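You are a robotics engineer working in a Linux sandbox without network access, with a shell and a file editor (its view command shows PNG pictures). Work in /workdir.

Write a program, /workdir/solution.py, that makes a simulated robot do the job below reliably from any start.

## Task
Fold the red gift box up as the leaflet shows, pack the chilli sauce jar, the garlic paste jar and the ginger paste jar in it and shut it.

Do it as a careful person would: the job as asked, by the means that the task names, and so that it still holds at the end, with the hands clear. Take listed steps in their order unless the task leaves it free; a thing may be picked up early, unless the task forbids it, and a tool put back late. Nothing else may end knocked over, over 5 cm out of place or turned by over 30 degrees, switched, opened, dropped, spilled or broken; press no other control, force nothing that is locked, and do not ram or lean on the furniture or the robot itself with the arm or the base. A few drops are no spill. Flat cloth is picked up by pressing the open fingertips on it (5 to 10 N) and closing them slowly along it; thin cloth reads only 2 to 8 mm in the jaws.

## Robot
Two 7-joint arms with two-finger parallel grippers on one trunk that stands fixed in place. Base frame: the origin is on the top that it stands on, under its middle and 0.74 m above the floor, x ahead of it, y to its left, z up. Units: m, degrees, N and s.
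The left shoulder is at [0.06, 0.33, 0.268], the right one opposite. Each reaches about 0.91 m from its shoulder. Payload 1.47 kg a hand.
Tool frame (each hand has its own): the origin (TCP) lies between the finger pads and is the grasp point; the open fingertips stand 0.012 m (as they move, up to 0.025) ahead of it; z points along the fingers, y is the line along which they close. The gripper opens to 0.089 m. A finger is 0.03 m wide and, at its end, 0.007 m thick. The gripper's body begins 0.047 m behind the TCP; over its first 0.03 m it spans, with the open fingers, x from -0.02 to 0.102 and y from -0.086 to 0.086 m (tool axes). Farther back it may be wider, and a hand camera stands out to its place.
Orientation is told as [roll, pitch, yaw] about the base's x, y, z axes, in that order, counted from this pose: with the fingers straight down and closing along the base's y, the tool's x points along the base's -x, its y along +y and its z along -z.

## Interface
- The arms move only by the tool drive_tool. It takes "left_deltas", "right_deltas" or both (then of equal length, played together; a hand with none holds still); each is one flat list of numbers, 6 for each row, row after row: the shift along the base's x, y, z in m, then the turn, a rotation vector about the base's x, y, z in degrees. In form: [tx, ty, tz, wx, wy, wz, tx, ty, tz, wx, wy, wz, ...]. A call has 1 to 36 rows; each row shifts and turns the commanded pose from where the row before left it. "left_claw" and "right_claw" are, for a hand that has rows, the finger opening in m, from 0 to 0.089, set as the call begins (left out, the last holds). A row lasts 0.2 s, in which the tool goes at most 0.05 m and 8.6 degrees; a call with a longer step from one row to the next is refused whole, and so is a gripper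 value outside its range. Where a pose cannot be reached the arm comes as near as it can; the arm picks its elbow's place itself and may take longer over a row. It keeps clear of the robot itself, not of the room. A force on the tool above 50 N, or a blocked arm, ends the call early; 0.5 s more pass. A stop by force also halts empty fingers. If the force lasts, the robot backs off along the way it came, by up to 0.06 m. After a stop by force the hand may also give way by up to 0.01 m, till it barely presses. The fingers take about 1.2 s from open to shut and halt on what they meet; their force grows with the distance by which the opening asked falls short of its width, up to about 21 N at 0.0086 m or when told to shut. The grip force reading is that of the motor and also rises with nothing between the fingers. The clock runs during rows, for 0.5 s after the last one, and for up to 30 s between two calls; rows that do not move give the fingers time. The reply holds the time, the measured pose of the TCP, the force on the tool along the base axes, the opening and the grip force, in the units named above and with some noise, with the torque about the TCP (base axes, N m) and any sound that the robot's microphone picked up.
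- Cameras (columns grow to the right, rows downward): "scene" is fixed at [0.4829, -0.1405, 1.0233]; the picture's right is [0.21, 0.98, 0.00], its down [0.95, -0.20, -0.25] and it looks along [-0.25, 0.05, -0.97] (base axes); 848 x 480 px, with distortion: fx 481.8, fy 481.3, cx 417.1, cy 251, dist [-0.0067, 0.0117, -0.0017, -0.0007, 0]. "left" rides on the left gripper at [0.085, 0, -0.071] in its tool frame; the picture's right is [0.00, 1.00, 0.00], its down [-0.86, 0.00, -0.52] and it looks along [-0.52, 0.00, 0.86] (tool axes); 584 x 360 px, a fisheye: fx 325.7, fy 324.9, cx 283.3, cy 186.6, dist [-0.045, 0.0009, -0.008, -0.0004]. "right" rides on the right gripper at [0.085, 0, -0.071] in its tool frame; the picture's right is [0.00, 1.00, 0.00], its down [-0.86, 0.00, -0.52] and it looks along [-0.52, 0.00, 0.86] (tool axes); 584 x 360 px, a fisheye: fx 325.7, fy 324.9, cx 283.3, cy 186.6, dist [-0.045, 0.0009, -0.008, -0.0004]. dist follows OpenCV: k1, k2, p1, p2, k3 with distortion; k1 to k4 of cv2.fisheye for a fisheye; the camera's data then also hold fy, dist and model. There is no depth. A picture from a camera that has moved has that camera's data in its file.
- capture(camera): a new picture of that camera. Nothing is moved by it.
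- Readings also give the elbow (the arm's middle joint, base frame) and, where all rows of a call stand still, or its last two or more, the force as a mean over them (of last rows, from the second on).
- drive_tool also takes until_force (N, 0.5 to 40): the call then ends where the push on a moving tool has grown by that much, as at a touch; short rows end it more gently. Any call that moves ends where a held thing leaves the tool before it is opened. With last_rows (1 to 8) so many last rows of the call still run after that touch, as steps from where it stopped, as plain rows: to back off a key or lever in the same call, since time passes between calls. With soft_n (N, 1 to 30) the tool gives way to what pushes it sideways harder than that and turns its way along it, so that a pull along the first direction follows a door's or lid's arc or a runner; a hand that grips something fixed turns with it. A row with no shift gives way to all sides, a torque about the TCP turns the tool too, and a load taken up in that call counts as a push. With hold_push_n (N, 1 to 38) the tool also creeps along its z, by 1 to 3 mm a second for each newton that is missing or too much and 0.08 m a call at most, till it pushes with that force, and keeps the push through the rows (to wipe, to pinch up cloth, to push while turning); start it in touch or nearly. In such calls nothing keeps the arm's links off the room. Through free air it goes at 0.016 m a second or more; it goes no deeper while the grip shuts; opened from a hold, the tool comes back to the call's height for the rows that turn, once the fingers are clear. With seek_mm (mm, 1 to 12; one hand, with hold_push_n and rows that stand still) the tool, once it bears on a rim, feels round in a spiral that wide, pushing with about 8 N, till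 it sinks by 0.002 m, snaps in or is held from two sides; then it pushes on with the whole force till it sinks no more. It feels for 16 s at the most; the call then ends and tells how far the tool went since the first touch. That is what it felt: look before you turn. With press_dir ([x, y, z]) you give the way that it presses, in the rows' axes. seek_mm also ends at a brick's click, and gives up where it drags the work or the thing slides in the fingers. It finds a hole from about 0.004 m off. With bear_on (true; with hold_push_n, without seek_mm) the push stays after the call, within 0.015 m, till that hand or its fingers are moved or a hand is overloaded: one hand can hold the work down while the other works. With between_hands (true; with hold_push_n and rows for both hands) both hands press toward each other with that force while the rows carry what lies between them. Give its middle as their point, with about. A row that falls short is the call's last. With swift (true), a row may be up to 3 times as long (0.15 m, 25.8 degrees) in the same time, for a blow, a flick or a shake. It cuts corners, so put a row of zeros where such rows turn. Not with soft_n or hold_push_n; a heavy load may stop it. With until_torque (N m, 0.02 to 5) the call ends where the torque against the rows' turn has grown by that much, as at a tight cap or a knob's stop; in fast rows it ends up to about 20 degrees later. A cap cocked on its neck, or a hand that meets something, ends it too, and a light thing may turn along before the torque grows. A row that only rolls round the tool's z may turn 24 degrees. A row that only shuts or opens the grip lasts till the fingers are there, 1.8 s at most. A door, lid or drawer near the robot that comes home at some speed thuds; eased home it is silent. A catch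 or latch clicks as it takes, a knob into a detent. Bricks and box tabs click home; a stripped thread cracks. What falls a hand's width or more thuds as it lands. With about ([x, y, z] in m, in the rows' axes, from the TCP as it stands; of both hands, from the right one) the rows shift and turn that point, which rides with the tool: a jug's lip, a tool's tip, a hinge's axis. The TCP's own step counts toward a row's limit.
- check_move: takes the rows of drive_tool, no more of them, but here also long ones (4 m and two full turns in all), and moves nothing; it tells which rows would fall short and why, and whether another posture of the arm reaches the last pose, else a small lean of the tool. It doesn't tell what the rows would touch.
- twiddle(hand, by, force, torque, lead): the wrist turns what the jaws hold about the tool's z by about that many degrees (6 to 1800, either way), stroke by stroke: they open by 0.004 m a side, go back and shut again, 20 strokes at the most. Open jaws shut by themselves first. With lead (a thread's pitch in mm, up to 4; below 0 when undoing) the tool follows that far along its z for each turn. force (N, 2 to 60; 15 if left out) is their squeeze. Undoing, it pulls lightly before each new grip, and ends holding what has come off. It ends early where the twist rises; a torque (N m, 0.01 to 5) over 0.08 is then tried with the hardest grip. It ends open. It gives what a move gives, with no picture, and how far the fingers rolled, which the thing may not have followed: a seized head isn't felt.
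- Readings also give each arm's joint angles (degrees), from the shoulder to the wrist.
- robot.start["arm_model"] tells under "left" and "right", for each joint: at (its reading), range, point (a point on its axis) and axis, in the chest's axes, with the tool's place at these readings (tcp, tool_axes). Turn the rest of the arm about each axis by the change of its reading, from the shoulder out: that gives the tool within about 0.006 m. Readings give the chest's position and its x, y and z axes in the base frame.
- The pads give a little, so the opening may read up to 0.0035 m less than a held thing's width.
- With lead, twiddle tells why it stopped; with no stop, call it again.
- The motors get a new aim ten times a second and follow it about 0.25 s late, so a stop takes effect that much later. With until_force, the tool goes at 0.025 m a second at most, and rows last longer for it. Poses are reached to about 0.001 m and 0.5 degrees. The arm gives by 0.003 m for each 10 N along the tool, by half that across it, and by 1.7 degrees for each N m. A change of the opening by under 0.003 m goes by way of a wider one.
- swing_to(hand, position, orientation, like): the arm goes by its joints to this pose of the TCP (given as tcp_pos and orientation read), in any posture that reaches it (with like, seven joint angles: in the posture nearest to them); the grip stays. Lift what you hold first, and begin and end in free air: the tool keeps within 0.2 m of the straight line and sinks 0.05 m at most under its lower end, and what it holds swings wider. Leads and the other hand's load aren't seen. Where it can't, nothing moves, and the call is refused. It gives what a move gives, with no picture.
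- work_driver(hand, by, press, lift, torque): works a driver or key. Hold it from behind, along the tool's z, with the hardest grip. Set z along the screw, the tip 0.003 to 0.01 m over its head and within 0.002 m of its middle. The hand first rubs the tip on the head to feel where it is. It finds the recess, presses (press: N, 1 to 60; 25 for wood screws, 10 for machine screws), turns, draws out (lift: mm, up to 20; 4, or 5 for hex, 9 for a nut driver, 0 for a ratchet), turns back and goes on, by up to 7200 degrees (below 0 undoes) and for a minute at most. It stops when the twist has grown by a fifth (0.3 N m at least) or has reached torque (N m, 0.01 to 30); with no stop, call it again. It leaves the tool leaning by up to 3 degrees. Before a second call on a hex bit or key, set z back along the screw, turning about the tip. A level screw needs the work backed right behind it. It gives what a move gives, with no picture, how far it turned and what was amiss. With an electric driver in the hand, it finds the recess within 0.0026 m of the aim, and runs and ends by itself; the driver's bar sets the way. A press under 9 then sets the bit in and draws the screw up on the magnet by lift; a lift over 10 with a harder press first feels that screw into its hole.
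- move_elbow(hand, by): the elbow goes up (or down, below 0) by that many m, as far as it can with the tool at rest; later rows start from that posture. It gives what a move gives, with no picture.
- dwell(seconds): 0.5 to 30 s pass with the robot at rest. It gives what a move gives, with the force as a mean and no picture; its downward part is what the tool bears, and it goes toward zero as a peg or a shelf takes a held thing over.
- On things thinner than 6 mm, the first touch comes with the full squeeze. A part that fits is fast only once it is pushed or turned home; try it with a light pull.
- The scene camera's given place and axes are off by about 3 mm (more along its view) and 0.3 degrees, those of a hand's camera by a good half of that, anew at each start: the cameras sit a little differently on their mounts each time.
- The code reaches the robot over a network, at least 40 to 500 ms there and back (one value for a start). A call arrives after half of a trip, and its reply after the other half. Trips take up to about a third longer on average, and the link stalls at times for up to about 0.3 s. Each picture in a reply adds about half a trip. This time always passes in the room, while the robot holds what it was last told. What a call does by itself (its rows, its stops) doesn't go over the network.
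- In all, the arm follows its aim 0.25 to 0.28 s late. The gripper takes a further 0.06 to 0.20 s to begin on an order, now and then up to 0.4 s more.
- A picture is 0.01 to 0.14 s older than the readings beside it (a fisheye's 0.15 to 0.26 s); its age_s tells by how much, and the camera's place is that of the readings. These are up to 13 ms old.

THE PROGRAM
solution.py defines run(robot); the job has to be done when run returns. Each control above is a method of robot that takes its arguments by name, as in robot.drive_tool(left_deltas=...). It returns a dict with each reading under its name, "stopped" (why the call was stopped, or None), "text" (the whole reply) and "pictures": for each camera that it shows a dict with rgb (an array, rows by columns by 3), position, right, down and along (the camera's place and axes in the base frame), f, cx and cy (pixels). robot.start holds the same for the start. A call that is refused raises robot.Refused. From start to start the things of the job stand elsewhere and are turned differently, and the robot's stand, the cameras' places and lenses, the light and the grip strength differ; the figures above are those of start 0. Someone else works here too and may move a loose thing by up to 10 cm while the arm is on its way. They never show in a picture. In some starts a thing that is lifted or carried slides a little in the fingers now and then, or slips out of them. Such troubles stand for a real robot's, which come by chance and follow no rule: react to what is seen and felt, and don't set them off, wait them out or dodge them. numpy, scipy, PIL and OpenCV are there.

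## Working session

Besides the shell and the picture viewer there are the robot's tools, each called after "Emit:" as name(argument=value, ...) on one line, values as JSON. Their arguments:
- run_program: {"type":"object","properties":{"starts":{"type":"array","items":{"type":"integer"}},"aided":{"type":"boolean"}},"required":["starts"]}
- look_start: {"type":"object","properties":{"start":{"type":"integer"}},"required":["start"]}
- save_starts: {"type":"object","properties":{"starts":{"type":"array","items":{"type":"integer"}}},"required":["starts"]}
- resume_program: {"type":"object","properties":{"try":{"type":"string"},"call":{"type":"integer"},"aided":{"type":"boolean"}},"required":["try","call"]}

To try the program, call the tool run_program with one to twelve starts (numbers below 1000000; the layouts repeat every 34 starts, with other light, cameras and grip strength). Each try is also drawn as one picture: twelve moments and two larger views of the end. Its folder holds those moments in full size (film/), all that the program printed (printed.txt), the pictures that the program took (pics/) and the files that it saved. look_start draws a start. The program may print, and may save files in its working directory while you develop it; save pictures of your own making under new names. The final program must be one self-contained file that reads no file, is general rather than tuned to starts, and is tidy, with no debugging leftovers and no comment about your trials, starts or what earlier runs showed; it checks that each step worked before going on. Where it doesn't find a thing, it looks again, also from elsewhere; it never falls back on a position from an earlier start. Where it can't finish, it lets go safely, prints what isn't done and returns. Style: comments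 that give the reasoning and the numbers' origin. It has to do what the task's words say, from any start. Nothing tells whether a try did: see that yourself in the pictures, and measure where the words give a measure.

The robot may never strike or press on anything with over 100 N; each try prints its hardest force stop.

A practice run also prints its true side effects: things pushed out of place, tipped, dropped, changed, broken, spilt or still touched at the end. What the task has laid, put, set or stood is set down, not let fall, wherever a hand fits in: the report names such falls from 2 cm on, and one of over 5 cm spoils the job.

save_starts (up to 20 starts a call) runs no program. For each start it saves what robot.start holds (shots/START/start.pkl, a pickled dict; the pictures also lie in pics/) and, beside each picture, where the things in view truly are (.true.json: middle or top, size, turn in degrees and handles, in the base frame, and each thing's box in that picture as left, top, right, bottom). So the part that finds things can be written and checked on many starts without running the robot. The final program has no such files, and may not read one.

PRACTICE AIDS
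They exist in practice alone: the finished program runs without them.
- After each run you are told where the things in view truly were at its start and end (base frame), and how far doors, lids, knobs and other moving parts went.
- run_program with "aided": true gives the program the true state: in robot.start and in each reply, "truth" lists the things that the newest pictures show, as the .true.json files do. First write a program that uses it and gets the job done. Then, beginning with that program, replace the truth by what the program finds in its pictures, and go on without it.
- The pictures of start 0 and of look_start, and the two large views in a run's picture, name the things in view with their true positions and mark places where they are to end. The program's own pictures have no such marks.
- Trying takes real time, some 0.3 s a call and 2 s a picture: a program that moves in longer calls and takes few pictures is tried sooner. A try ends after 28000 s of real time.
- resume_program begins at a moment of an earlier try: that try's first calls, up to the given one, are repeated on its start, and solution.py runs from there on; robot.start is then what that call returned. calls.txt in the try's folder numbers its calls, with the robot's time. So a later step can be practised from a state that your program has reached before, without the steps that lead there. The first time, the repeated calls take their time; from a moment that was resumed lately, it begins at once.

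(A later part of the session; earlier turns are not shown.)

```bash
cd /workdir && wc -l src/*.py && ls
```

```text
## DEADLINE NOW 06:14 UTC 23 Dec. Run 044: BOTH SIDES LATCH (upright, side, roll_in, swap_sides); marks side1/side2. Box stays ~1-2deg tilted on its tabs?
LID PLAN: jars first (row u=-50,0,50 v=-10, jaws along v, vertical hand; awkward jars parked+regrasped at very start). Then holder pinches side (lean fwd), other hand overfolds wing to 130 (cam should draw wings in), swap, wing 2, grip flap from top + rotate to ~110; fork (open jaws on lid back + flap) rotates lid to 65; other hand presses shut.
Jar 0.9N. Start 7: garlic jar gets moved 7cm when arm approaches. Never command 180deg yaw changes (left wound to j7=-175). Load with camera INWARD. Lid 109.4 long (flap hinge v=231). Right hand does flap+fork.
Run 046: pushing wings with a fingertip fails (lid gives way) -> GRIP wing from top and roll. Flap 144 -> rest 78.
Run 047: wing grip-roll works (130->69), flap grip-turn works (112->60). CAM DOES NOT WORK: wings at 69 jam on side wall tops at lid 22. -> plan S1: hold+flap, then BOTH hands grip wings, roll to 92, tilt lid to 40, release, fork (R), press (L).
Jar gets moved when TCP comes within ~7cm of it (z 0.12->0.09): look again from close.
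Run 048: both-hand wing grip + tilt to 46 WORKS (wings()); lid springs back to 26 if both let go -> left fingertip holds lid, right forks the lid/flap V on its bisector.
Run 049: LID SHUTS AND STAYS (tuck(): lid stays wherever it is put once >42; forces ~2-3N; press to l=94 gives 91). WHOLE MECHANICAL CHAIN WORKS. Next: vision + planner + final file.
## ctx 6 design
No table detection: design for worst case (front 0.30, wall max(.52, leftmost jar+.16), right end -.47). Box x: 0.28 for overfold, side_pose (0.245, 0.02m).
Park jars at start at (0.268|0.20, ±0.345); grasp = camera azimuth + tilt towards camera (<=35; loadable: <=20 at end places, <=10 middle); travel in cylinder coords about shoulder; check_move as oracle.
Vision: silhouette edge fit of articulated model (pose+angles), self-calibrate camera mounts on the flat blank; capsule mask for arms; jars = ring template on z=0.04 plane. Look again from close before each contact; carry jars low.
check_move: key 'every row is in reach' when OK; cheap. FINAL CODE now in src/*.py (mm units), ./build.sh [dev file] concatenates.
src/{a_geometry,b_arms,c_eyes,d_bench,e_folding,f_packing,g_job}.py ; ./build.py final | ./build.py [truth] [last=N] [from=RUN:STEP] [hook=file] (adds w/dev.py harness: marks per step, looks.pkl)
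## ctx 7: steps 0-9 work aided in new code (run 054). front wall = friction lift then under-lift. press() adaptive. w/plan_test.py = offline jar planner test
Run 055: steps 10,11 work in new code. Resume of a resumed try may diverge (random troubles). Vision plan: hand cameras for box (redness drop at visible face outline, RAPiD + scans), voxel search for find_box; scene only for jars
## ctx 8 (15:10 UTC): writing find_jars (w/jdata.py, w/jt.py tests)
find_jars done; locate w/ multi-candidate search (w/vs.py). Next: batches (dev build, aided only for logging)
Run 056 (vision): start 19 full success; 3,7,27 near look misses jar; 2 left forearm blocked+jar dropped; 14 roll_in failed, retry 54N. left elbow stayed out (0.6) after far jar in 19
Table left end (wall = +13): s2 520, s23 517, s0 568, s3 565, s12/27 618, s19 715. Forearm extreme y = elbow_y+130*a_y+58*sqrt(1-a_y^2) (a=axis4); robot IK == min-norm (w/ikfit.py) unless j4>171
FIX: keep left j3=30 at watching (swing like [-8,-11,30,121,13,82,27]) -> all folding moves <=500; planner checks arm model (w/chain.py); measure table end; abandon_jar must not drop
  235 src/a_geometry.py
  187 src/b_arms.py
  394 src/c_eyes.py
  125 src/d_bench.py
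  520 src/e_folding.py
  257 src/f_packing.py
   89 src/g_job.py
 1807 total
__pycache__
build.py
last.sh
mk.sh
pics
res.py
runs
shots
solution.py
src
start0
tr.sh
w
```

```bash
cd /workdir && cat src/a_geometry.py src/b_arms.py
```

```text
"""Fold the red gift box up, pack the three jars in it and shut it.

The blank is a roll-end mailer. Folded card springs back to about 0.575 of the angle that it was
taken to, so whatever has to stay up by itself is first folded well past its place. The steps
follow the leaflet: front and back wall, ears, side walls rolled in till their tabs click; then
the jars; then tuck flap, wings and lid. After each step both hands stand back, and a model of the
card is fitted to the pictures to see where the box is and whether the step took.

Lengths are in mm, angles in degrees and forces in N; metres appear only in calls to the robot.
"""
from typing import NamedTuple

import cv2
import numpy as np
from scipy.spatial.transform import Rotation

UP = np.array([0.0, 0.0, 1.0])
SIGN = {"left": 1, "right": -1}
SHOULDER = {"left": np.array([60.0, 330.0]), "right": np.array([60.0, -330.0])}

# Places on the shut fingers, in tool axes: they end 24.3 ahead of the TCP, 29 wide and 13 thick.
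TIP = np.array([0.0, 0.0, 24.3])
FAR_EDGE = np.array([-14.5, 0.0, 24.3])  # the edge away from the hand's camera
NEAR_EDGE = np.array([14.5, 0.0, 24.3])
TCP = np.zeros(3)


class Trouble(Exception):
    """A step did not go as planned; the hands get clear and it is tried again."""


class Unfinished(Exception):
    """The job cannot go on."""


# ------------------------------------------------------------------------------------------------
# Geometry
# ------------------------------------------------------------------------------------------------

def sin(angle):
    return np.sin(np.radians(angle))


def cos(angle):
    return np.cos(np.radians(angle))


def tan(angle):
    return np.tan(np.radians(angle))


def wrap(angle):
    return (angle + 180) % 360 - 180


def vec(*parts):
    return np.array(parts, float)


def length(vectors):
    return np.linalg.norm(vectors, axis=-1)


def dot(a, b):
    return (a * b).sum(axis=-1)


def unit(vectors):
    return vectors / np.maximum(length(vectors), 1e-9)[..., None]


def heading(angle):
    return vec(cos(angle), sin(angle), 0)


def rotation(rotvec):
    return Rotation.from_rotvec(rotvec, degrees=True).as_matrix()


def between(first, last, count):
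    """Even steps from first (left out) to last."""
    return np.linspace(first, last, count + 1)[1:]


def tool_axes(top, camera):
    """Axes of a hand whose wrist lies towards `top` and whose camera lies towards `camera`."""
    z = -unit(top)
    x = unit(camera - z * (camera @ z))
    return np.column_stack([x, np.cross(z, x), z])


class Pose(NamedTuple):
    place: np.ndarray
    axes: np.ndarray

    def shifted(self, by):
        return Pose(self.place + by, self.axes)

    def drawn_back(self, by):
        return self.shifted(-by * self.axes[:, 2])

    def turned(self, rotvec, about):
        turn = rotation(rotvec)
        return Pose(about + turn @ (self.place - about), turn @ self.axes)

    def step_to(self, other):
        """Shift and rotation vector that lead to the other pose."""
        turn = Rotation.from_matrix(other.axes @ self.axes.T).as_rotvec(degrees=True)
        return np.r_[other.place - self.place, turn]


# ------------------------------------------------------------------------------------------------
# The box
# ------------------------------------------------------------------------------------------------
# Box axes: u along the long side, v towards the lid, z up, from the middle of the floor's underside.
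# All sizes are measured on the flat blank. The card is 3 thick and hinges at mid-thickness.

HALF_CARD = 1.5
WALL_HINGE, WALL = 56.5, 65.0  # front and back wall: v of the hinge, height
SIDE_HINGE, EAR_HINGE, WING_HINGE = 98.3, 95.0, 87.5  # u of the hinges
SIDE_END = 233.5  # u of the flat side flap's end
LID = 109.4  # from the lid's hinge to the tuck flap's


class Panel(NamedTuple):
    parent: str
    hinge: tuple  # a point (u, v) of the crease
    axis: tuple  # a positive turn about it folds the panel up and in
    outline: list


def blank_panels():
    """The blank's panels, parents first. Names ending in - and + lie towards -u and +u."""
    def mirrored(half):
        return half + [(-u, v) for u, v in reversed(half)]

    def strip(u0, v0, u1, v1):
        return [(u0, -v0), (u1, -v1), (u1, v1), (u0, v0)]

    panels = {
        "floor": Panel("", (0, 0), (0, 0), mirrored([(98.3, -56.5), (98.3, 56.5)])),
        "front": Panel("floor", (0, -56.5), (-1, 0), mirrored([(95, -121.5), (95, -56.5)])),
        "back": Panel("floor", (0, 56.5), (1, 0), mirrored([(95, 56.5), (95, 121.5)])),
        "lid": Panel("back", (0, 121.5), (1, 0), mirrored([(87.5, 121.5), (87.5, 231)])),
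        "flap": Panel("lid", (0, 231), (1, 0), mirrored([(81, 231), (81, 270), (76, 282), (64, 289.5)])),
    }
    ear = [(95, 60), (147.3, 60), (147.3, 103), (122, 117), (95, 119.4)]
    wing = [(87.5, 124), (95, 124), (119, 139.5), (142.5, 169), (142.5, 205), (87.5, 225.5)]
    for sign, end in ((-1, "-"), (1, "+")):
        for name, parent, hinge, outline in (
                ("front ear", "front", 95, [(u, -v) for u, v in ear]),
                ("back ear", "back", 95, ear),
                ("wing", "lid", 87.5, wing),
                ("outer", "floor", 98.3, strip(98.3, 57.5, 163.4, 57.5)),
                ("ridge", "outer" + end, 163.4, strip(163.4, 55, 170, 55)),
                ("inner", "ridge" + end, 170, strip(170, 54, 233.5, 51))):
            panels[name + end] = Panel(parent, (sign * hinge, 0), (0, -sign),
                                       [(sign * u, v) for u, v in outline])
    return panels


PANELS = blank_panels()


def panel_places(folds):
    """For each panel the turn and shift that take it from the flat blank to its folded place."""
    places = {"": (np.eye(3), np.zeros(3))}
    for name, panel in PANELS.items():
        fold = rotation(vec(*panel.axis, 0) * folds[name])
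        hinge = vec(*panel.hinge, HALF_CARD)
        turn, shift = places[panel.parent]
        places[name] = (turn @ fold, shift + turn @ (hinge - fold @ hinge))
    return places


class Box:
    """Where the box is and how far each crease is folded.

    Every step is written once, for a `worker` hand at -u and a `helper` hand at +u. With
    side = -1 the u axis is mirrored and the hands change parts.
    """

    def __init__(self, centre, yaw, folds=()):
        self.centre, self.yaw, self.side = vec(centre[0], centre[1], 0), yaw, 1
        self.folds = dict.fromkeys(PANELS, 0.0) | dict(folds)

    def face(self, side):
        """Choose the side to work on; returns (worker, helper)."""
        self.side = side
        return ("right", "left") if side > 0 else ("left", "right")

    def near(self, name):
        """The name of such a panel on the worker's side."""
        return name + ("-" if self.side > 0 else "+")

    @property
    def axes(self):
        return rotation(UP * self.yaw) * [self.side, 1, 1]

    def way(self, direction):
        return self.axes @ np.asarray(direction, float)

    def point(self, place):
        return self.centre + self.way(place)

    def lean(self, to_u, to_v, camera=-90):
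        """Fingers down, the wrist leaning by these angles; camera towards 0 = +u, -90 = the front."""
        return tool_axes(self.way([tan(to_u), tan(to_v), 1]), self.way(heading(camera)))

    def put(self, place, axes, part=TIP):
        """The pose that brings this part of the hand to this place of the box."""
        return Pose(self.point(place) - axes @ part, axes)

    def place_of(self, pose, part=TIP):
        return self.axes.T @ (pose.place + pose.axes @ part - self.centre)


def on_wall(end, angle, u, reach, gap=0.0):
    """A place `gap` outside the back (end = 1) or front (-1) wall's plane, `reach` from its hinge."""
    out = gap + HALF_CARD
    return vec(u, end * (WALL_HINGE + reach * cos(angle) + out * sin(angle)),
               HALF_CARD + reach * sin(angle) - out * cos(angle))


def on_lid(tilt, u, reach, inside=0.0, back_wall=88.0):
    """A place `inside` the lid's mid-plane; the lid's tilt counts forward from upright."""
    return vec(u, WALL_HINGE + WALL * cos(back_wall) - reach * sin(tilt) - inside * cos(tilt),
               HALF_CARD + WALL * sin(back_wall) + reach * cos(tilt) - inside * sin(tilt))


def finger_depth(axes, normal):
    """How far the shut fingertips' nearest corner stands out from their middle along a normal."""
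    return np.abs(axes.T @ normal) @ [14.5, 6.5, 0]


# ------------------------------------------------------------------------------------------------
# The arms
# ------------------------------------------------------------------------------------------------

FINGERS_DOWN = np.diag([-1.0, 1.0, -1.0])  # the tool's axes at orientation [0, 0, 0]
MAX_ROWS = 36
# Joint angles with the hand over the table's front. The last joint is near its middle, and the left
# elbow is turned inward by the third one, since a wall may stand only 200 beside that shoulder.
POSTURE = {"left": [-8, -11, 30, 121, 13, 82, 27], "right": [22, -10, 2, 122, 9, 81, 31]}


def as_rows(steps):
    return [float(x) for step in steps for x in (*step[:3] / 1000, *step[3:])]


class Arms:
    """Moves by poses instead of by rows, and keeps the latest readings."""

    def __init__(self, robot):
        self.robot = robot
        self.reading = robot.start
        self.clicks = 0
        self.jaws = {hand: self.width(hand) for hand in SIGN}  # the openings last asked for
        # Rows count from the commanded pose, which under load is not the measured one.
        self.aim = {hand: self.pose(hand) for hand in SIGN}

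    def note(self, reply):
        self.reading = reply
        self.clicks += sum(line.count("click") for line in reply["text"].splitlines()
                           if line.startswith("heard"))

    def pose(self, hand):
        turn = Rotation.from_euler("xyz", self.reading[hand + "_orientation"], degrees=True)
        return Pose(1000 * np.array(self.reading[hand + "_tcp_pos"]), turn.as_matrix() @ FINGERS_DOWN)

    def joints(self, hand):
        return np.array(self.reading[hand + "_joint angles"])

    def force(self, hand):
        return np.array(self.reading.get(hand + "_mean force", self.reading[hand + "_wrist_force"]))

    def width(self, hand):
        return 1000 * self.reading[hand + "_width"]

    def go(self, hand, *poses, jaws=None, **options):
        """Move one hand through poses; see move()."""
        return self.move({hand: list(poses) or [self.aim[hand]]},
                         jaws={} if jaws is None else {hand: jaws}, **options)

    def move(self, paths, jaws=None, step=30, hold=0, touch=None, carrying=False):
        """Move the hands together through their poses, `step` mm a row at most.

        `hold` still rows follow, for the fingers or for a steady force reading. With `touch` the
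        move ends where the push has grown by that much; returns whether it ran to its end.
        """
        legs = max(map(len, paths.values()))
        paths = {hand: path + path[-1:] * (legs - len(path)) for hand, path in paths.items()}
        rows, leg_of_row = self.cut_into_rows(paths, step, hold)
        self.jaws.update(jaws or {})
        options = {hand + "_claw": float(width) / 1000 for hand, width in (jaws or {}).items()}
        if touch:
            options["until_force"] = touch
        for first in range(0, len(leg_of_row), MAX_ROWS):
            deltas = {hand + "_deltas": as_rows(rows[hand][first:first + MAX_ROWS]) for hand in paths}
            self.note(self.robot.drive_tool(**deltas, **options))
            stopped = self.reading["stopped"]
            if not stopped:
                continue
            # A stop sets the aims of both hands to where they are, so a pin has to be put back.
            pins = {hand: [aim] for hand, aim in self.aim.items()
                    if hand not in paths and length(aim.place - self.pose(hand).place) > 3}
            self.aim = {hand: self.pose(hand) for hand in SIGN}
            if "held thing" in stopped and not carrying:
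                if pins:
                    self.move(pins, step=2)
                # Card that brushes both fingers and leaves them counts as a held thing, too.
                row = first + int(stopped.split("row ")[1].split()[0].strip(",.:;")) - 1
                leg = leg_of_row[min(row, len(leg_of_row) - 1)]
                return self.move({hand: path[leg:] for hand, path in paths.items()},
                                 jaws, step, hold, touch)
            if touch and "held thing" not in stopped:
                return False
            raise Trouble(stopped)
        for hand, path in paths.items():
            self.aim[hand] = path[-1]
            # The arm and its fingers give by up to 0.7 mm for each newton.
            miss = length(self.pose(hand).place - path[-1].place) - 0.7 * length(self.force(hand))
            if miss > 8:
                self.aim[hand] = self.pose(hand)
                raise Trouble(f"the {hand} hand fell {miss:.0f} mm short")
        return True

    def cut_into_rows(self, paths, step, hold):
        rows, leg_of_row = {hand: [] for hand in paths}, []
        for leg in range(max(map(len, paths.values()))):
            steps = {hand: (path[leg - 1] if leg else self.aim[hand]).step_to(path[leg])
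                     for hand, path in paths.items()}
            count = int(np.ceil(max(max(length(s[:3]) / step, length(s[3:]) / 7, 0.5)
                                    for s in steps.values()) - 1e-6))
            for hand in paths:
                rows[hand] += [steps[hand] / count] * count
            leg_of_row += [leg] * count
        for hand in paths:
            rows[hand] += [np.zeros(6)] * hold
        return rows, leg_of_row + leg_of_row[-1:] * hold

    def settle(self):
        """With both hands in free air, mend any offset that a stop has left in their aims."""
        wanted = {hand: [aim] for hand, aim in self.aim.items()
                  if length(aim.place - self.pose(hand).place) > 2.5}
        if wanted:
            self.aim.update({hand: self.pose(hand) for hand in wanted})
            self.move(wanted, hold=2)

    def swing(self, hand, pose):
        """Go by the joints, into the arm's usual posture."""
        orientation = Rotation.from_matrix(pose.axes @ FINGERS_DOWN).as_euler("xyz", degrees=True)
        self.note(self.robot.swing_to(hand=hand, position=(pose.place / 1000).tolist(),
                                      orientation=orientation.tolist(), like=POSTURE[hand]))
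        self.aim[hand] = self.pose(hand) if self.reading["stopped"] else pose

    def skeleton(self, hand, angles):
        """A point on each joint's axis, the axes, and the tool's pose at these joint angles."""
        model = self.robot.start["arm_model"][hand]
        turn, shift, points, axes = np.eye(3), 1000 * vec(*self.reading["chest position"]), [], []
        for point, axis, angle in zip(1000 * np.array(model["point"]), np.array(model["axis"]), angles - model["at"]):
            points.append(turn @ point + shift)
            axes.append(turn @ axis)
            turn = turn @ rotation(axis * angle)
            shift = points[-1] - turn @ point
        tool = Pose(turn @ (1000 * vec(*model["tcp"])) + shift, turn @ np.array(model["tool_axes"]).T)
        return np.array(points), np.array(axes), tool

    def elbows(self, hand, poses):
        """How far the elbow is bent, and how far to the left it reaches, all along a way. The robot
        takes the least joint motion for each small step, and so does this."""
        angles = self.joints(hand)
        for pose in poses:
            for share in (1 / 4, 1 / 3, 1 / 2, 1, 1):
                points, axes, tool = self.skeleton(hand, angles)
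                # The forearm's end is a drum on the elbow's axis, 58 in radius and 130 out.
                yield angles[3], points[3, 1] + 130 * abs(axes[3, 1]) + 58 * length(axes[3, [0, 2]])
                slopes = np.hstack([np.radians(np.cross(axes, tool.place - points)), axes]).T
                angles = angles + np.linalg.lstsq(slopes, share * tool.step_to(pose), rcond=None)[0]

    def can_follow(self, hand, poses, wall):
        """Whether the arm gets through these poses without meeting its limits, the robot or the wall.
        Near the elbow's end at 181 the arm would swing it aside, and nobody could tell how far."""
        if any(bend > 177 or left > wall - 8 for bend, left in self.elbows(hand, poses)):
            return False
        steps = [a.step_to(b) for a, b in zip([self.aim[hand]] + poses, poses)]
        try:
            verdict = self.robot.check_move(**{hand + "_deltas": as_rows(steps)})
        except self.robot.Refused:
            return False
        return "fall short" not in verdict["text"]

    def press(self, hand, wanted):
        """Build up a push on the card by small steps, till the force on the tool is `wanted`.

        Card slides on the table once the sideways force passes 0.4 of the downward one, so the
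        sideways part is kept in proportion all the way. The arm gives by 0.1 to 0.5 mm for each
        newton, depending on its posture, so the gain adapts.
        """
        gain, missing = 0.17, 0.0
        for _ in range(18):
            force = self.force(hand)
            error = wanted - force
            if length(error[:2]) < 0.15 * wanted[2] and -0.35 < error[2] / wanted[2] < 0.1:
                break
            if missing * error[2] < -20:
                gain = max(0.05, gain / 2)
            elif missing * error[2] > 0 and abs(missing - error[2]) < 4:
                gain = min(0.35, gain * 1.3)
            missing = error[2]
            error[:2] = wanted[:2] * min(1, force[2] / wanted[2]) - force[:2]
            error[2] = np.clip(error[2], -7, 7 if length(error[:2]) < 2 + 0.2 * force[2] else 1)
            self.go(hand, self.aim[hand].shifted(-gain * error * [0.6, 0.6, 1]), step=2, hold=2)
        if self.force(hand)[2] < 0.6 * wanted[2]:
            raise Trouble("the card could not be held down")

    def pinch(self, hand, least, most, what):
        self.go(hand, jaws=0, hold=6)
        if not least < self.width(hand) < most:
            raise Trouble(f"the {what} is not in the jaws")
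```

```bash
cd /workdir && cat src/d_bench.py src/f_packing.py src/g_job.py
```

```text
# ------------------------------------------------------------------------------------------------
# What all steps share
# ------------------------------------------------------------------------------------------------

WRIST = 247  # from the TCP back to the wrist
ANYWHERE = 400  # a search that reaches this far covers the table


class Stance(NamedTuple):
    """A hand with level jaws; its camera lies towards `azimuth`, and its wrist leans that way."""
    x: float
    y: float
    z: float
    azimuth: float
    tilt: float

    @property
    def pose(self):
        way = heading(self.azimuth)
        return Pose(vec(self.x, self.y, self.z), tool_axes(way * sin(self.tilt) + UP * cos(self.tilt), way))

    def at(self, z):
        return self._replace(z=z)

    def polar(self, hand):
        """The wrist's distance and bearing from the shoulder, height, twist of the hand, tilt."""
        wrist = vec(self.x, self.y) + WRIST * sin(self.tilt) * heading(self.azimuth)[:2] - SHOULDER[hand]
        bearing = np.degrees(np.arctan2(wrist[1], wrist[0]))
        return vec(length(wrist), bearing, self.z, wrap(self.azimuth - bearing), self.tilt)


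def orbit(hand, first, last):
    """A way round the shoulder. A straight one could fold the arm up or wind up its last joint."""
    first, last = first.polar(hand), last.polar(hand)
    stances = []
    for radius, bearing, z, twist, tilt in between(first, last, 1 + int(max(abs(last - first) / [90, 18, 90, 45, 20]))):
        x, y = SHOULDER[hand] + (radius * heading(bearing) - WRIST * sin(tilt) * heading(bearing + twist))[:2]
        stances.append(Stance(x, y, z, bearing + twist, tilt))
    return stances


def watching(hand):
    """In front of the box and clear of it, with all of it in the hand's camera."""
    return Stance(385, 150 * SIGN[hand], 255, 10 * SIGN[hand], 15)


def aside(hand):
    """Out of the other hand's way, and looking at the table on the hand's own side."""
    return Stance(385, 315 * SIGN[hand], 255, 10 * SIGN[hand], 15)


def across(hand):
    """Over the middle, looking between the arms."""
    return Stance(290, 30 * SIGN[hand], 300, -120 * SIGN[hand], -8)


def outward(hand):
    """Looking behind the hand's own arm."""
    return Stance(270, 375 * SIGN[hand], 270, -35 * SIGN[hand], -5)


class Bench:
    """The arms, the cameras and what is known about the things."""

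    def __init__(self, robot):
        self.arms = Arms(robot)
        self.eyes = Eyes(robot, self.arms)
        self.box = None
        self.views = []
        self.latched = set()  # the sides whose tabs have clicked

    def stand_back(self):
        self.arms.move({hand: [watching(hand).pose] for hand in SIGN}, hold=2)
        for hand in SIGN:  # an elbow wanders off as the hand goes its rounds
            if abs(self.arms.joints(hand)[2] - POSTURE[hand][2]) > 10:
                self.arms.swing(hand, watching(hand).pose)
        self.arms.settle()

    def look(self, unsure=()):
        """Bring the box's place up to date, and the folds named as unsure."""
        self.views = self.eyes.look()
        return self.eyes.locate(self.box, self.views, unsure)

    def watch(self, unsure=()):
        self.stand_back()
        if not (self.look(unsure) or self.eyes.locate(self.box, self.look_around([across]), unsure, ANYWHERE, 180)):
            raise Unfinished("the box is not to be seen")

    def look_around(self, lookouts, enough=lambda views: False):
        """Add pictures from either side to the last ones, and from these lookouts till there are enough."""
        self.arms.move({hand: [aside(hand).pose] for hand in SIGN}, jaws=dict.fromkeys(SIGN, 89), hold=4)
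        views = self.views + self.eyes.look()
        for lookout in lookouts:
            for hand in SIGN:
                if not enough(views):
                    self.arms.go(hand, *[stance.pose for stance in orbit(hand, aside(hand), lookout(hand))], hold=2)
                    views += self.eyes.look([hand])
                    self.arms.go(hand, *[stance.pose for stance in orbit(hand, lookout(hand), aside(hand))])
        self.stand_back()
        return views

    def check_box_is_still_there(self):
        """A last look from close by, as someone may have moved the box while the hand was coming."""
        if self.eyes.has_moved(self.box, self.eyes.look()):
            raise Trouble("the box has been moved")

    def get_clear(self):
        """Let go of the card and draw both hands back along their fingers."""
        for hand in SIGN:
            pose = self.arms.pose(hand)
            if pose.place[2] > 200 and pose.place[0] > 300:
                continue
            width = self.arms.width(hand)
            try:
                if width > 40 and self.arms.jaws[hand] == 0:  # a jar is never let fall
                    self.arms.go(hand, pose.shifted(UP * (30 - pose.place[2])), step=5, touch=4)
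                    pose, width = self.arms.pose(hand), 56
                self.arms.go(hand, self.arms.aim[hand].drawn_back(2), jaws=max(width, 28) if width > 1 else 0, hold=4)
                self.arms.go(hand, pose.drawn_back(90), step=10)
                place, axes = self.arms.aim[hand]
                self.arms.go(hand, Pose(vec(place[0], place[1], max(place[2], 170)), axes), step=20)
            except Trouble as trouble:
                print(f"while getting clear: {trouble}")


# ------------------------------------------------------------------------------------------------
# The jars
# ------------------------------------------------------------------------------------------------

GRIP_HEIGHT = 34  # of the TCP: the pads take the jar's upper two thirds
HOVER = 82  # of the TCP for the last look: the fingertips are then just over the lid
CARRYING_HEIGHTS = (46, 95, 130)  # the lowest leaves 12 under the jar, so that a slip does no harm
OPEN_JAWS = 70
SLOTS = ((0, -9), (52, -9), (-52, -9))  # (u, v); at v = -9 the open hand just clears the upright lid
PACKING_TILTS = (0, 10, -10)  # with more, the hand's camera would meet the box's walls
ALL_TILTS = (0, 10, -10, 15, 20, -20, 28, 35)  # with more, it would meet the table
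WORK_WIDTH = 330  # nearer to the middle than this, a jar is in the way of the blank or the hands
# Beside the work and in easy reach; x = 268 is the farthest at which a jar surely stands on the table.
SPARE_PLACES = ((268, 345), (200, 345), (255, 415), (268, 380), (205, 385), (195, 440), (268, 485), (215, 500))


def hand_points(width):
    """Points all over a hand with this opening, in tool axes."""
    links = np.interp(width, [0, 89], [50, 86])
    blocks = [((-22, 22), (-52, 52), (-77, -47)), ((-37, 37), (-52, 52), (-160, -77)),
              ((-50, 50), (-50, 50), (-290, -160)), ((-55, -30), (-16, 16), (-120, -73)),
              ((75, 110), (-18, 18), (-98, -60)), ((-18, 18), (-links, links), (-55, -32))]
    blocks += [((-16, 16), (s * width / 2, s * (width / 2 + 13)), (-32, 22)) for s in (1, -1)]
    grids = [np.meshgrid(*[np.linspace(a, b, 2 + int(abs(b - a) / 22)) for a, b in block]) for block in blocks]
    return np.vstack([np.stack(grid, -1).reshape(-1, 3) for grid in grids])


HAND_POINTS = hand_points(OPEN_JAWS)


def gap_to_cylinder(points, centre, radius, height):
    return np.maximum(length(points[:, :2] - centre) - radius, points[:, 2] - height)


def gap_to_block(points, low, high):
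    return np.maximum(low - points, points - high).max(axis=1)


class Packing(Bench):
    """Finds the jars, sets them out of the blank's way, and later puts them in the box."""

    def __init__(self, robot):
        super().__init__(robot)
        self.jars = []  # (x, y) of those outside the box
        self.packed = []  # (u, v) of those in it
        self.left_wall, self.right_end = 530.0, -440.0

    def note_jars(self, places):
        """Sort what the cameras found; the table reaches at least as far as the jars stand."""
        self.jars, self.packed = [], []
        for place in places:
            u, v, _ = self.box.axes.T @ (vec(*place, 0) - self.box.centre)
            if self.latched and abs(u) < 75 and abs(v) < 40:
                self.packed.append(vec(u * self.box.side, v))
            else:
                self.jars.append(place)
                self.right_end = min(self.right_end, place[1])

    def find_jars(self):
        def enough(views):
            return len(self.eyes.find_jars(views)) == 3

        self.watch()
        views = self.views if enough(self.views) else self.look_around([across, outward], enough)
        self.note_jars(self.eyes.find_jars(views))

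    # --- planning --------------------------------------------------------------------------------

    def clearance(self, stances, jars, carrying=False):
        """The least gap between the hand and what stands about. The leaflet leans against
        the wall behind the robot."""
        points = [pose.place + HAND_POINTS @ pose.axes.T for pose in (s.pose for s in stances)]
        if carrying:
            points += [vec(s.x, s.y, s.z - GRIP_HEIGHT) + [JAR_RADIUS * heading(a) for a in range(0, 360, 45)]
                       for s in stances]
        points = np.vstack(points)
        behind = np.where(abs(points[:, 1]) < 380, np.minimum(80 + points[:, 2] / 3, 150), 150)
        gaps = [self.left_wall - 8 - points[:, 1], points[:, 0] + behind]
        gaps += [gap_to_cylinder(points, centre, radius, height) for centre, radius, height in ROBOT_COLUMNS]
        gaps += [gap_to_cylinder(points, jar, JAR_RADIUS, JAR_HEIGHT) for jar in jars]
        if self.latched:
            local = (points - self.box.centre) @ self.box.axes
            gaps += [gap_to_block(local, vec(-100, -62, 0), vec(100, 62, 69)),
                     gap_to_block(local, vec(-145, 58, 0), vec(145, 88, 240))]
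        return min(gap.min() for gap in gaps)

    def grips(self, hand, place, jars, tilts):
        """Stances on a jar at this place, the easiest first."""
        rated = []
        for tilt in tilts:
            for azimuth in range(0, 360, 15):
                stance = Stance(*place, GRIP_HEIGHT, azimuth, tilt)
                radius, _, _, twist, _ = stance.polar(hand)
                # Within 185 of the shoulder the elbow is at its end; so is the last joint at 175.
                if not 185 < radius < 620 or abs(twist) > 160:
                    continue
                gap = self.clearance([stance], jars)
                if gap > 5:
                    rated.append((abs(tilt) / 10 + (twist / 70) ** 2 + max(0, 235 - radius) / 15
                                  + max(0, 30 - gap) / 8, stance))
        return [stance for _, stance in sorted(rated)]

    def free_way(self, hand, first, last, jars, heights, carrying=False):
        """From one stance to another at the lowest of these heights that is free, or None."""
        for z in heights:
            way = [first.at(max(z, first.z))]
            way += orbit(hand, way[0], last.at(max(z, last.z))) + [last]
            fine = [Stance(*s) for a, b in zip(way, way[1:-1])
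                    for s in between(a._replace(azimuth=b.azimuth + wrap(a.azimuth - b.azimuth)), b, 3)]
            if self.clearance(fine, jars, carrying) > 3:
                return way
        return None

    def plan(self, jar, tilts, ways_on):
        """The hand, its way to the jar and its way on with it. ways_on(hand, grip, other jars)
        yields the latter to choose from."""
        def can_follow(way):
            return self.arms.can_follow(hand, [stance.pose for stance in way], self.left_wall)

        others = [other for other in self.jars if other is not jar]
        for hand in sorted(SIGN, key=lambda hand: -SIGN[hand] * jar[1]):
            for grip in self.grips(hand, jar, others, tilts)[:30]:
                way_to = self.free_way(hand, aside(hand), grip.at(HOVER), self.jars, (130, 200, 275))
                if not way_to or not can_follow(way_to + [grip]):
                    continue
                for way_on in ways_on(hand, grip, others):
                    if way_on and can_follow(way_to + [grip] + way_on + [way_on[-1].at(135)]):
                        return hand, way_to, way_on
        return None

    def in_the_way(self, place):
        """Whether the blank would sweep over this place on its way to the middle, or be worked there."""
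        box = self.box
        if self.latched:
            return False
        outline = np.vstack([edge_points(panel.outline, 20)[0] for panel in PANELS.values()])
        goal = vec(BACK_WALL_X, 40, 0)
        for t in np.linspace(0, 1, 12):
            axes = rotation(UP * (box.yaw + t * wrap(90 - box.yaw)))
            swept = (box.centre + t * (goal - box.centre))[:2] + outline @ axes[:2, :2].T
            if length(swept - place).min() < JAR_RADIUS + 14:
                return True
        return abs(place[1]) < WORK_WIDTH

    def ways_to_a_spare_place(self, hand, grip, others):
        for x, y in SPARE_PLACES:
            place = vec(x, y * SIGN[hand])
            if (place[1] < self.right_end or self.in_the_way(place)
                    or any(length(place - other) < 66 for other in others)
                    or not self.grips(hand, place, others, PACKING_TILTS)):
                continue
            for last in self.grips(hand, place, others, [grip.tilt])[:2]:
                yield self.free_way(hand, grip, last, others, CARRYING_HEIGHTS, carrying=True)

    def ways_into_the_box(self, hand, grip, others):
        """Low along the table, up beside the box and in over its side wall; the camera points inward."""
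        box, sign = self.box, SIGN[hand]
        box.face(1)

        def stance(u, v, z):
            return Stance(*box.point((u, v, z)), box.yaw + 90 + 90 * sign, grip.tilt)

        beside = stance(190 * sign, -40, GRIP_HEIGHT + 12)
        way = self.free_way(hand, grip, beside, others, CARRYING_HEIGHTS, carrying=True)
        for u, v in SLOTS:
            if way and all(length(vec(u, v) - other) > 2 * JAR_RADIUS + 2 for other in self.packed):
                yield way[:-1] + [beside.at(118), stance(u, v - 12, 118), stance(u, v, 85), stance(u, v, GRIP_HEIGHT + 3)]

    # --- doing -----------------------------------------------------------------------------------

    def move_jar(self, jar, tilts, ways_on):
        """Returns False if there is no way to do it."""
        arms = self.arms
        for hand in SIGN:
            arms.go(hand, aside(hand).pose)
        plan = self.plan(jar, tilts, ways_on)
        if not plan:
            return False
        hand, way_to, way_on = plan
        arms.go(hand, *[s.pose for s in way_to], jaws=OPEN_JAWS, hold=2)
        try:
            grip = self.take_jar(hand, way_to[-1])
        except Trouble:
            arms.go(hand, way_to[-1].pose, jaws=OPEN_JAWS, hold=3)
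            arms.go(hand, *[s.pose for s in reversed(way_to)])
            raise
        try:
            arms.go(hand, *[s.pose for s in way_on[:-1]], step=25, carrying=True)
            self.set_jar_down(hand, way_on[-1])
        except Trouble:
            self.abandon_jar(hand, [grip] + way_on[:-1])
            raise
        self.leave_jar(hand, way_on[-1])
        return True

    def take_jar(self, hand, hover):
        """Look once more from just above, as the jar may have been moved meanwhile."""
        places = self.eyes.find_jars(self.eyes.look([hand]), near=vec(hover.x, hover.y))
        if not places or length(places[0] - (hover.x, hover.y)) > 14:
            raise Trouble("the jar is no longer where it was")
        grip = Stance(*places[0], GRIP_HEIGHT, hover.azimuth, hover.tilt)
        if not self.arms.go(hand, grip.at(HOVER - 8).pose, grip.pose, step=5, touch=6):
            raise Trouble("a finger landed on the jar")
        self.arms.pinch(hand, 2 * JAR_RADIUS - 4, 2 * JAR_RADIUS + 3, "jar")
        return grip

    def set_jar_down(self, hand, stance):
        """Go down till the jar stands; it may have slid down in the fingers."""
        arms = self.arms
        if arms.width(hand) < 2 * JAR_RADIUS - 6:
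            raise Trouble("the jar has slipped out")
        if arms.go(hand, stance.at(stance.z + 5).pose, step=5, touch=4, carrying=True):
            arms.go(hand, stance.at(stance.z - 1.5).pose, step=1.5, touch=2.5, carrying=True)
        if arms.pose(hand).place[2] > stance.z + 26:
            raise Trouble("the jar has met something on its way down")

    def leave_jar(self, hand, stance):
        arms = self.arms
        arms.go(hand, jaws=56, hold=4)
        arms.go(hand, stance.at(135).pose, step=20)
        way = self.free_way(hand, stance.at(135), watching(hand), [], (135, 200, 275))
        arms.go(hand, *[s.pose for s in way or [stance._replace(x=stance.x + 50, z=170), watching(hand)]])

    def abandon_jar(self, hand, way):
        """If the jar is still held, go back the way the hand came and stand it where it was."""
        arms = self.arms
        nearest = int(np.argmin([length(s.pose.place - arms.pose(hand).place) for s in way]))
        if arms.width(hand) < 2 * JAR_RADIUS - 6:
            arms.go(hand, arms.aim[hand].shifted(UP * max(0, 135 - arms.aim[hand].place[2])), step=20)
            self.leave_jar(hand, way[nearest])
            return
        arms.go(hand, *[s.pose for s in way[max(nearest - 1, 0):0:-1]], step=25)
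        self.set_jar_down(hand, way[0])
        self.leave_jar(hand, way[0])

    def awkward_jars(self):
        """Those in the way, and those that an upright hand cannot take; the outermost first."""
        def awkward(jar):
            others = [other for other in self.jars if other is not jar]
            hand = "left" if jar[1] > 0 else "right"
            return self.in_the_way(jar) or not self.grips(hand, jar, others, PACKING_TILTS)

        return sorted(filter(awkward, self.jars), key=lambda jar: -jar[0])

    def set_a_jar_aside(self):
        if not any(self.move_jar(jar, ALL_TILTS, self.ways_to_a_spare_place) for jar in self.awkward_jars()):
            raise Unfinished("no way was found to set a jar aside")

    def pack_a_jar(self):
        jars = sorted(self.jars, key=lambda jar: -jar[0])
        for tilts, ways_on in ((PACKING_TILTS, self.ways_into_the_box), (ALL_TILTS, self.ways_to_a_spare_place)):
            for jar in jars:
                if self.move_jar(jar, tilts, ways_on):
                    return
        raise Trouble("no way was found to pack a jar")


# ------------------------------------------------------------------------------------------------
# The job
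# ------------------------------------------------------------------------------------------------

class Step(NamedTuple):
    what: str
    act: callable
    done: callable
    unsure: tuple = ()  # the folds that are measured afresh afterwards
    with_jars: bool = False
    tries: int = 4


class Job(Folding, Packing):
    def steps(self):
        def folded(least, *names):
            return lambda: all(self.box.folds[name] >= least for name in names)

        def ears(side, end):
            names = ("back ear" + end, "front ear" + end)
            return Step("fold the ears in", lambda: self.fold_ears(side), folded(EAR_IN, *names), names)

        def side_wall(side):
            return Step("roll a side wall in", lambda: self.fold_side(side), lambda: side in self.latched)

        return [
            Step("clear the table", self.set_a_jar_aside, lambda: not self.awkward_jars(), (), True, 7),
            Step("raise the front wall", self.raise_front_wall, folded(FRONT_UP, "front"), ("front",), tries=5),
            Step("raise the back wall", self.raise_back_wall, folded(30, "back"), ("back", "front")),
            Step("crease the back wall", self.overfold_back_wall, folded(68, "back"), ("back",)),
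            Step("crease the front wall", self.overfold_front_wall, folded(70, "front"), ("front",)),
            ears(-1, "+"), ears(1, "-"), side_wall(-1), side_wall(1),
            Step("pack the jars", self.pack_a_jar, lambda: len(self.packed) == 3, (), True, 10),
            Step("crease the tuck flap", self.crease_tuck_flap, folded(45, "flap"), ("flap",)),
            Step("shut the lid", self.shut_lid, self.lid_is_shut, ("lid", "flap", "wing-", "wing+")),
        ]

    def lid_is_shut(self):
        """The lid is level; a wing or the flap left outside would be folded by less than 60."""
        folds = self.box.folds
        return folds["back"] + folds["lid"] > 177 and min(folds["flap"], folds["wing-"], folds["wing+"]) > 60

    def survey(self):
        """Find the blank and the jars. The flat blank also serves to calibrate the cameras."""
        for hand in SIGN:
            self.arms.swing(hand, aside(hand).pose)
        self.box = Box((250, 0), 90)
        self.stand_back()
        self.views = self.eyes.look()
        views = self.look_around([across])
        if not self.eyes.locate(self.box, views, reach=ANYWHERE, turn=180):
            raise Unfinished("the blank is not to be seen")
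        self.eyes.calibrate(self.box, views)
        self.left_wall = self.eyes.find_left_wall(views)
        self.note_jars(self.eyes.find_jars(views))

    def carry_out(self, step):
        """Act and look, till the step is seen to be done."""
        if step.with_jars and (self.latched or len(self.jars) < 3):
            self.find_jars()
        for _ in range(step.tries):
            if step.done():
                return
            try:
                step.act()
            except (Trouble, self.arms.robot.Refused) as trouble:
                print(f"{step.what}: {trouble}")
                self.get_clear()
            if step.with_jars:
                self.find_jars()
            else:
                self.watch(step.unsure)
        if not step.done():
            raise Unfinished("it did not work in several tries")


def run(robot):
    job = Job(robot)
    to_do = job.steps()
    try:
        job.survey()
        while to_do:
            job.carry_out(to_do[0])
            to_do.pop(0)
    except (Unfinished, Trouble, robot.Refused) as reason:
        job.get_clear()
        print(f"Stopped: {reason}. Not done: {'; '.join(step.what for step in to_do)}.")
        return
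    print("The box is folded, packed with the three jars and shut.")
```

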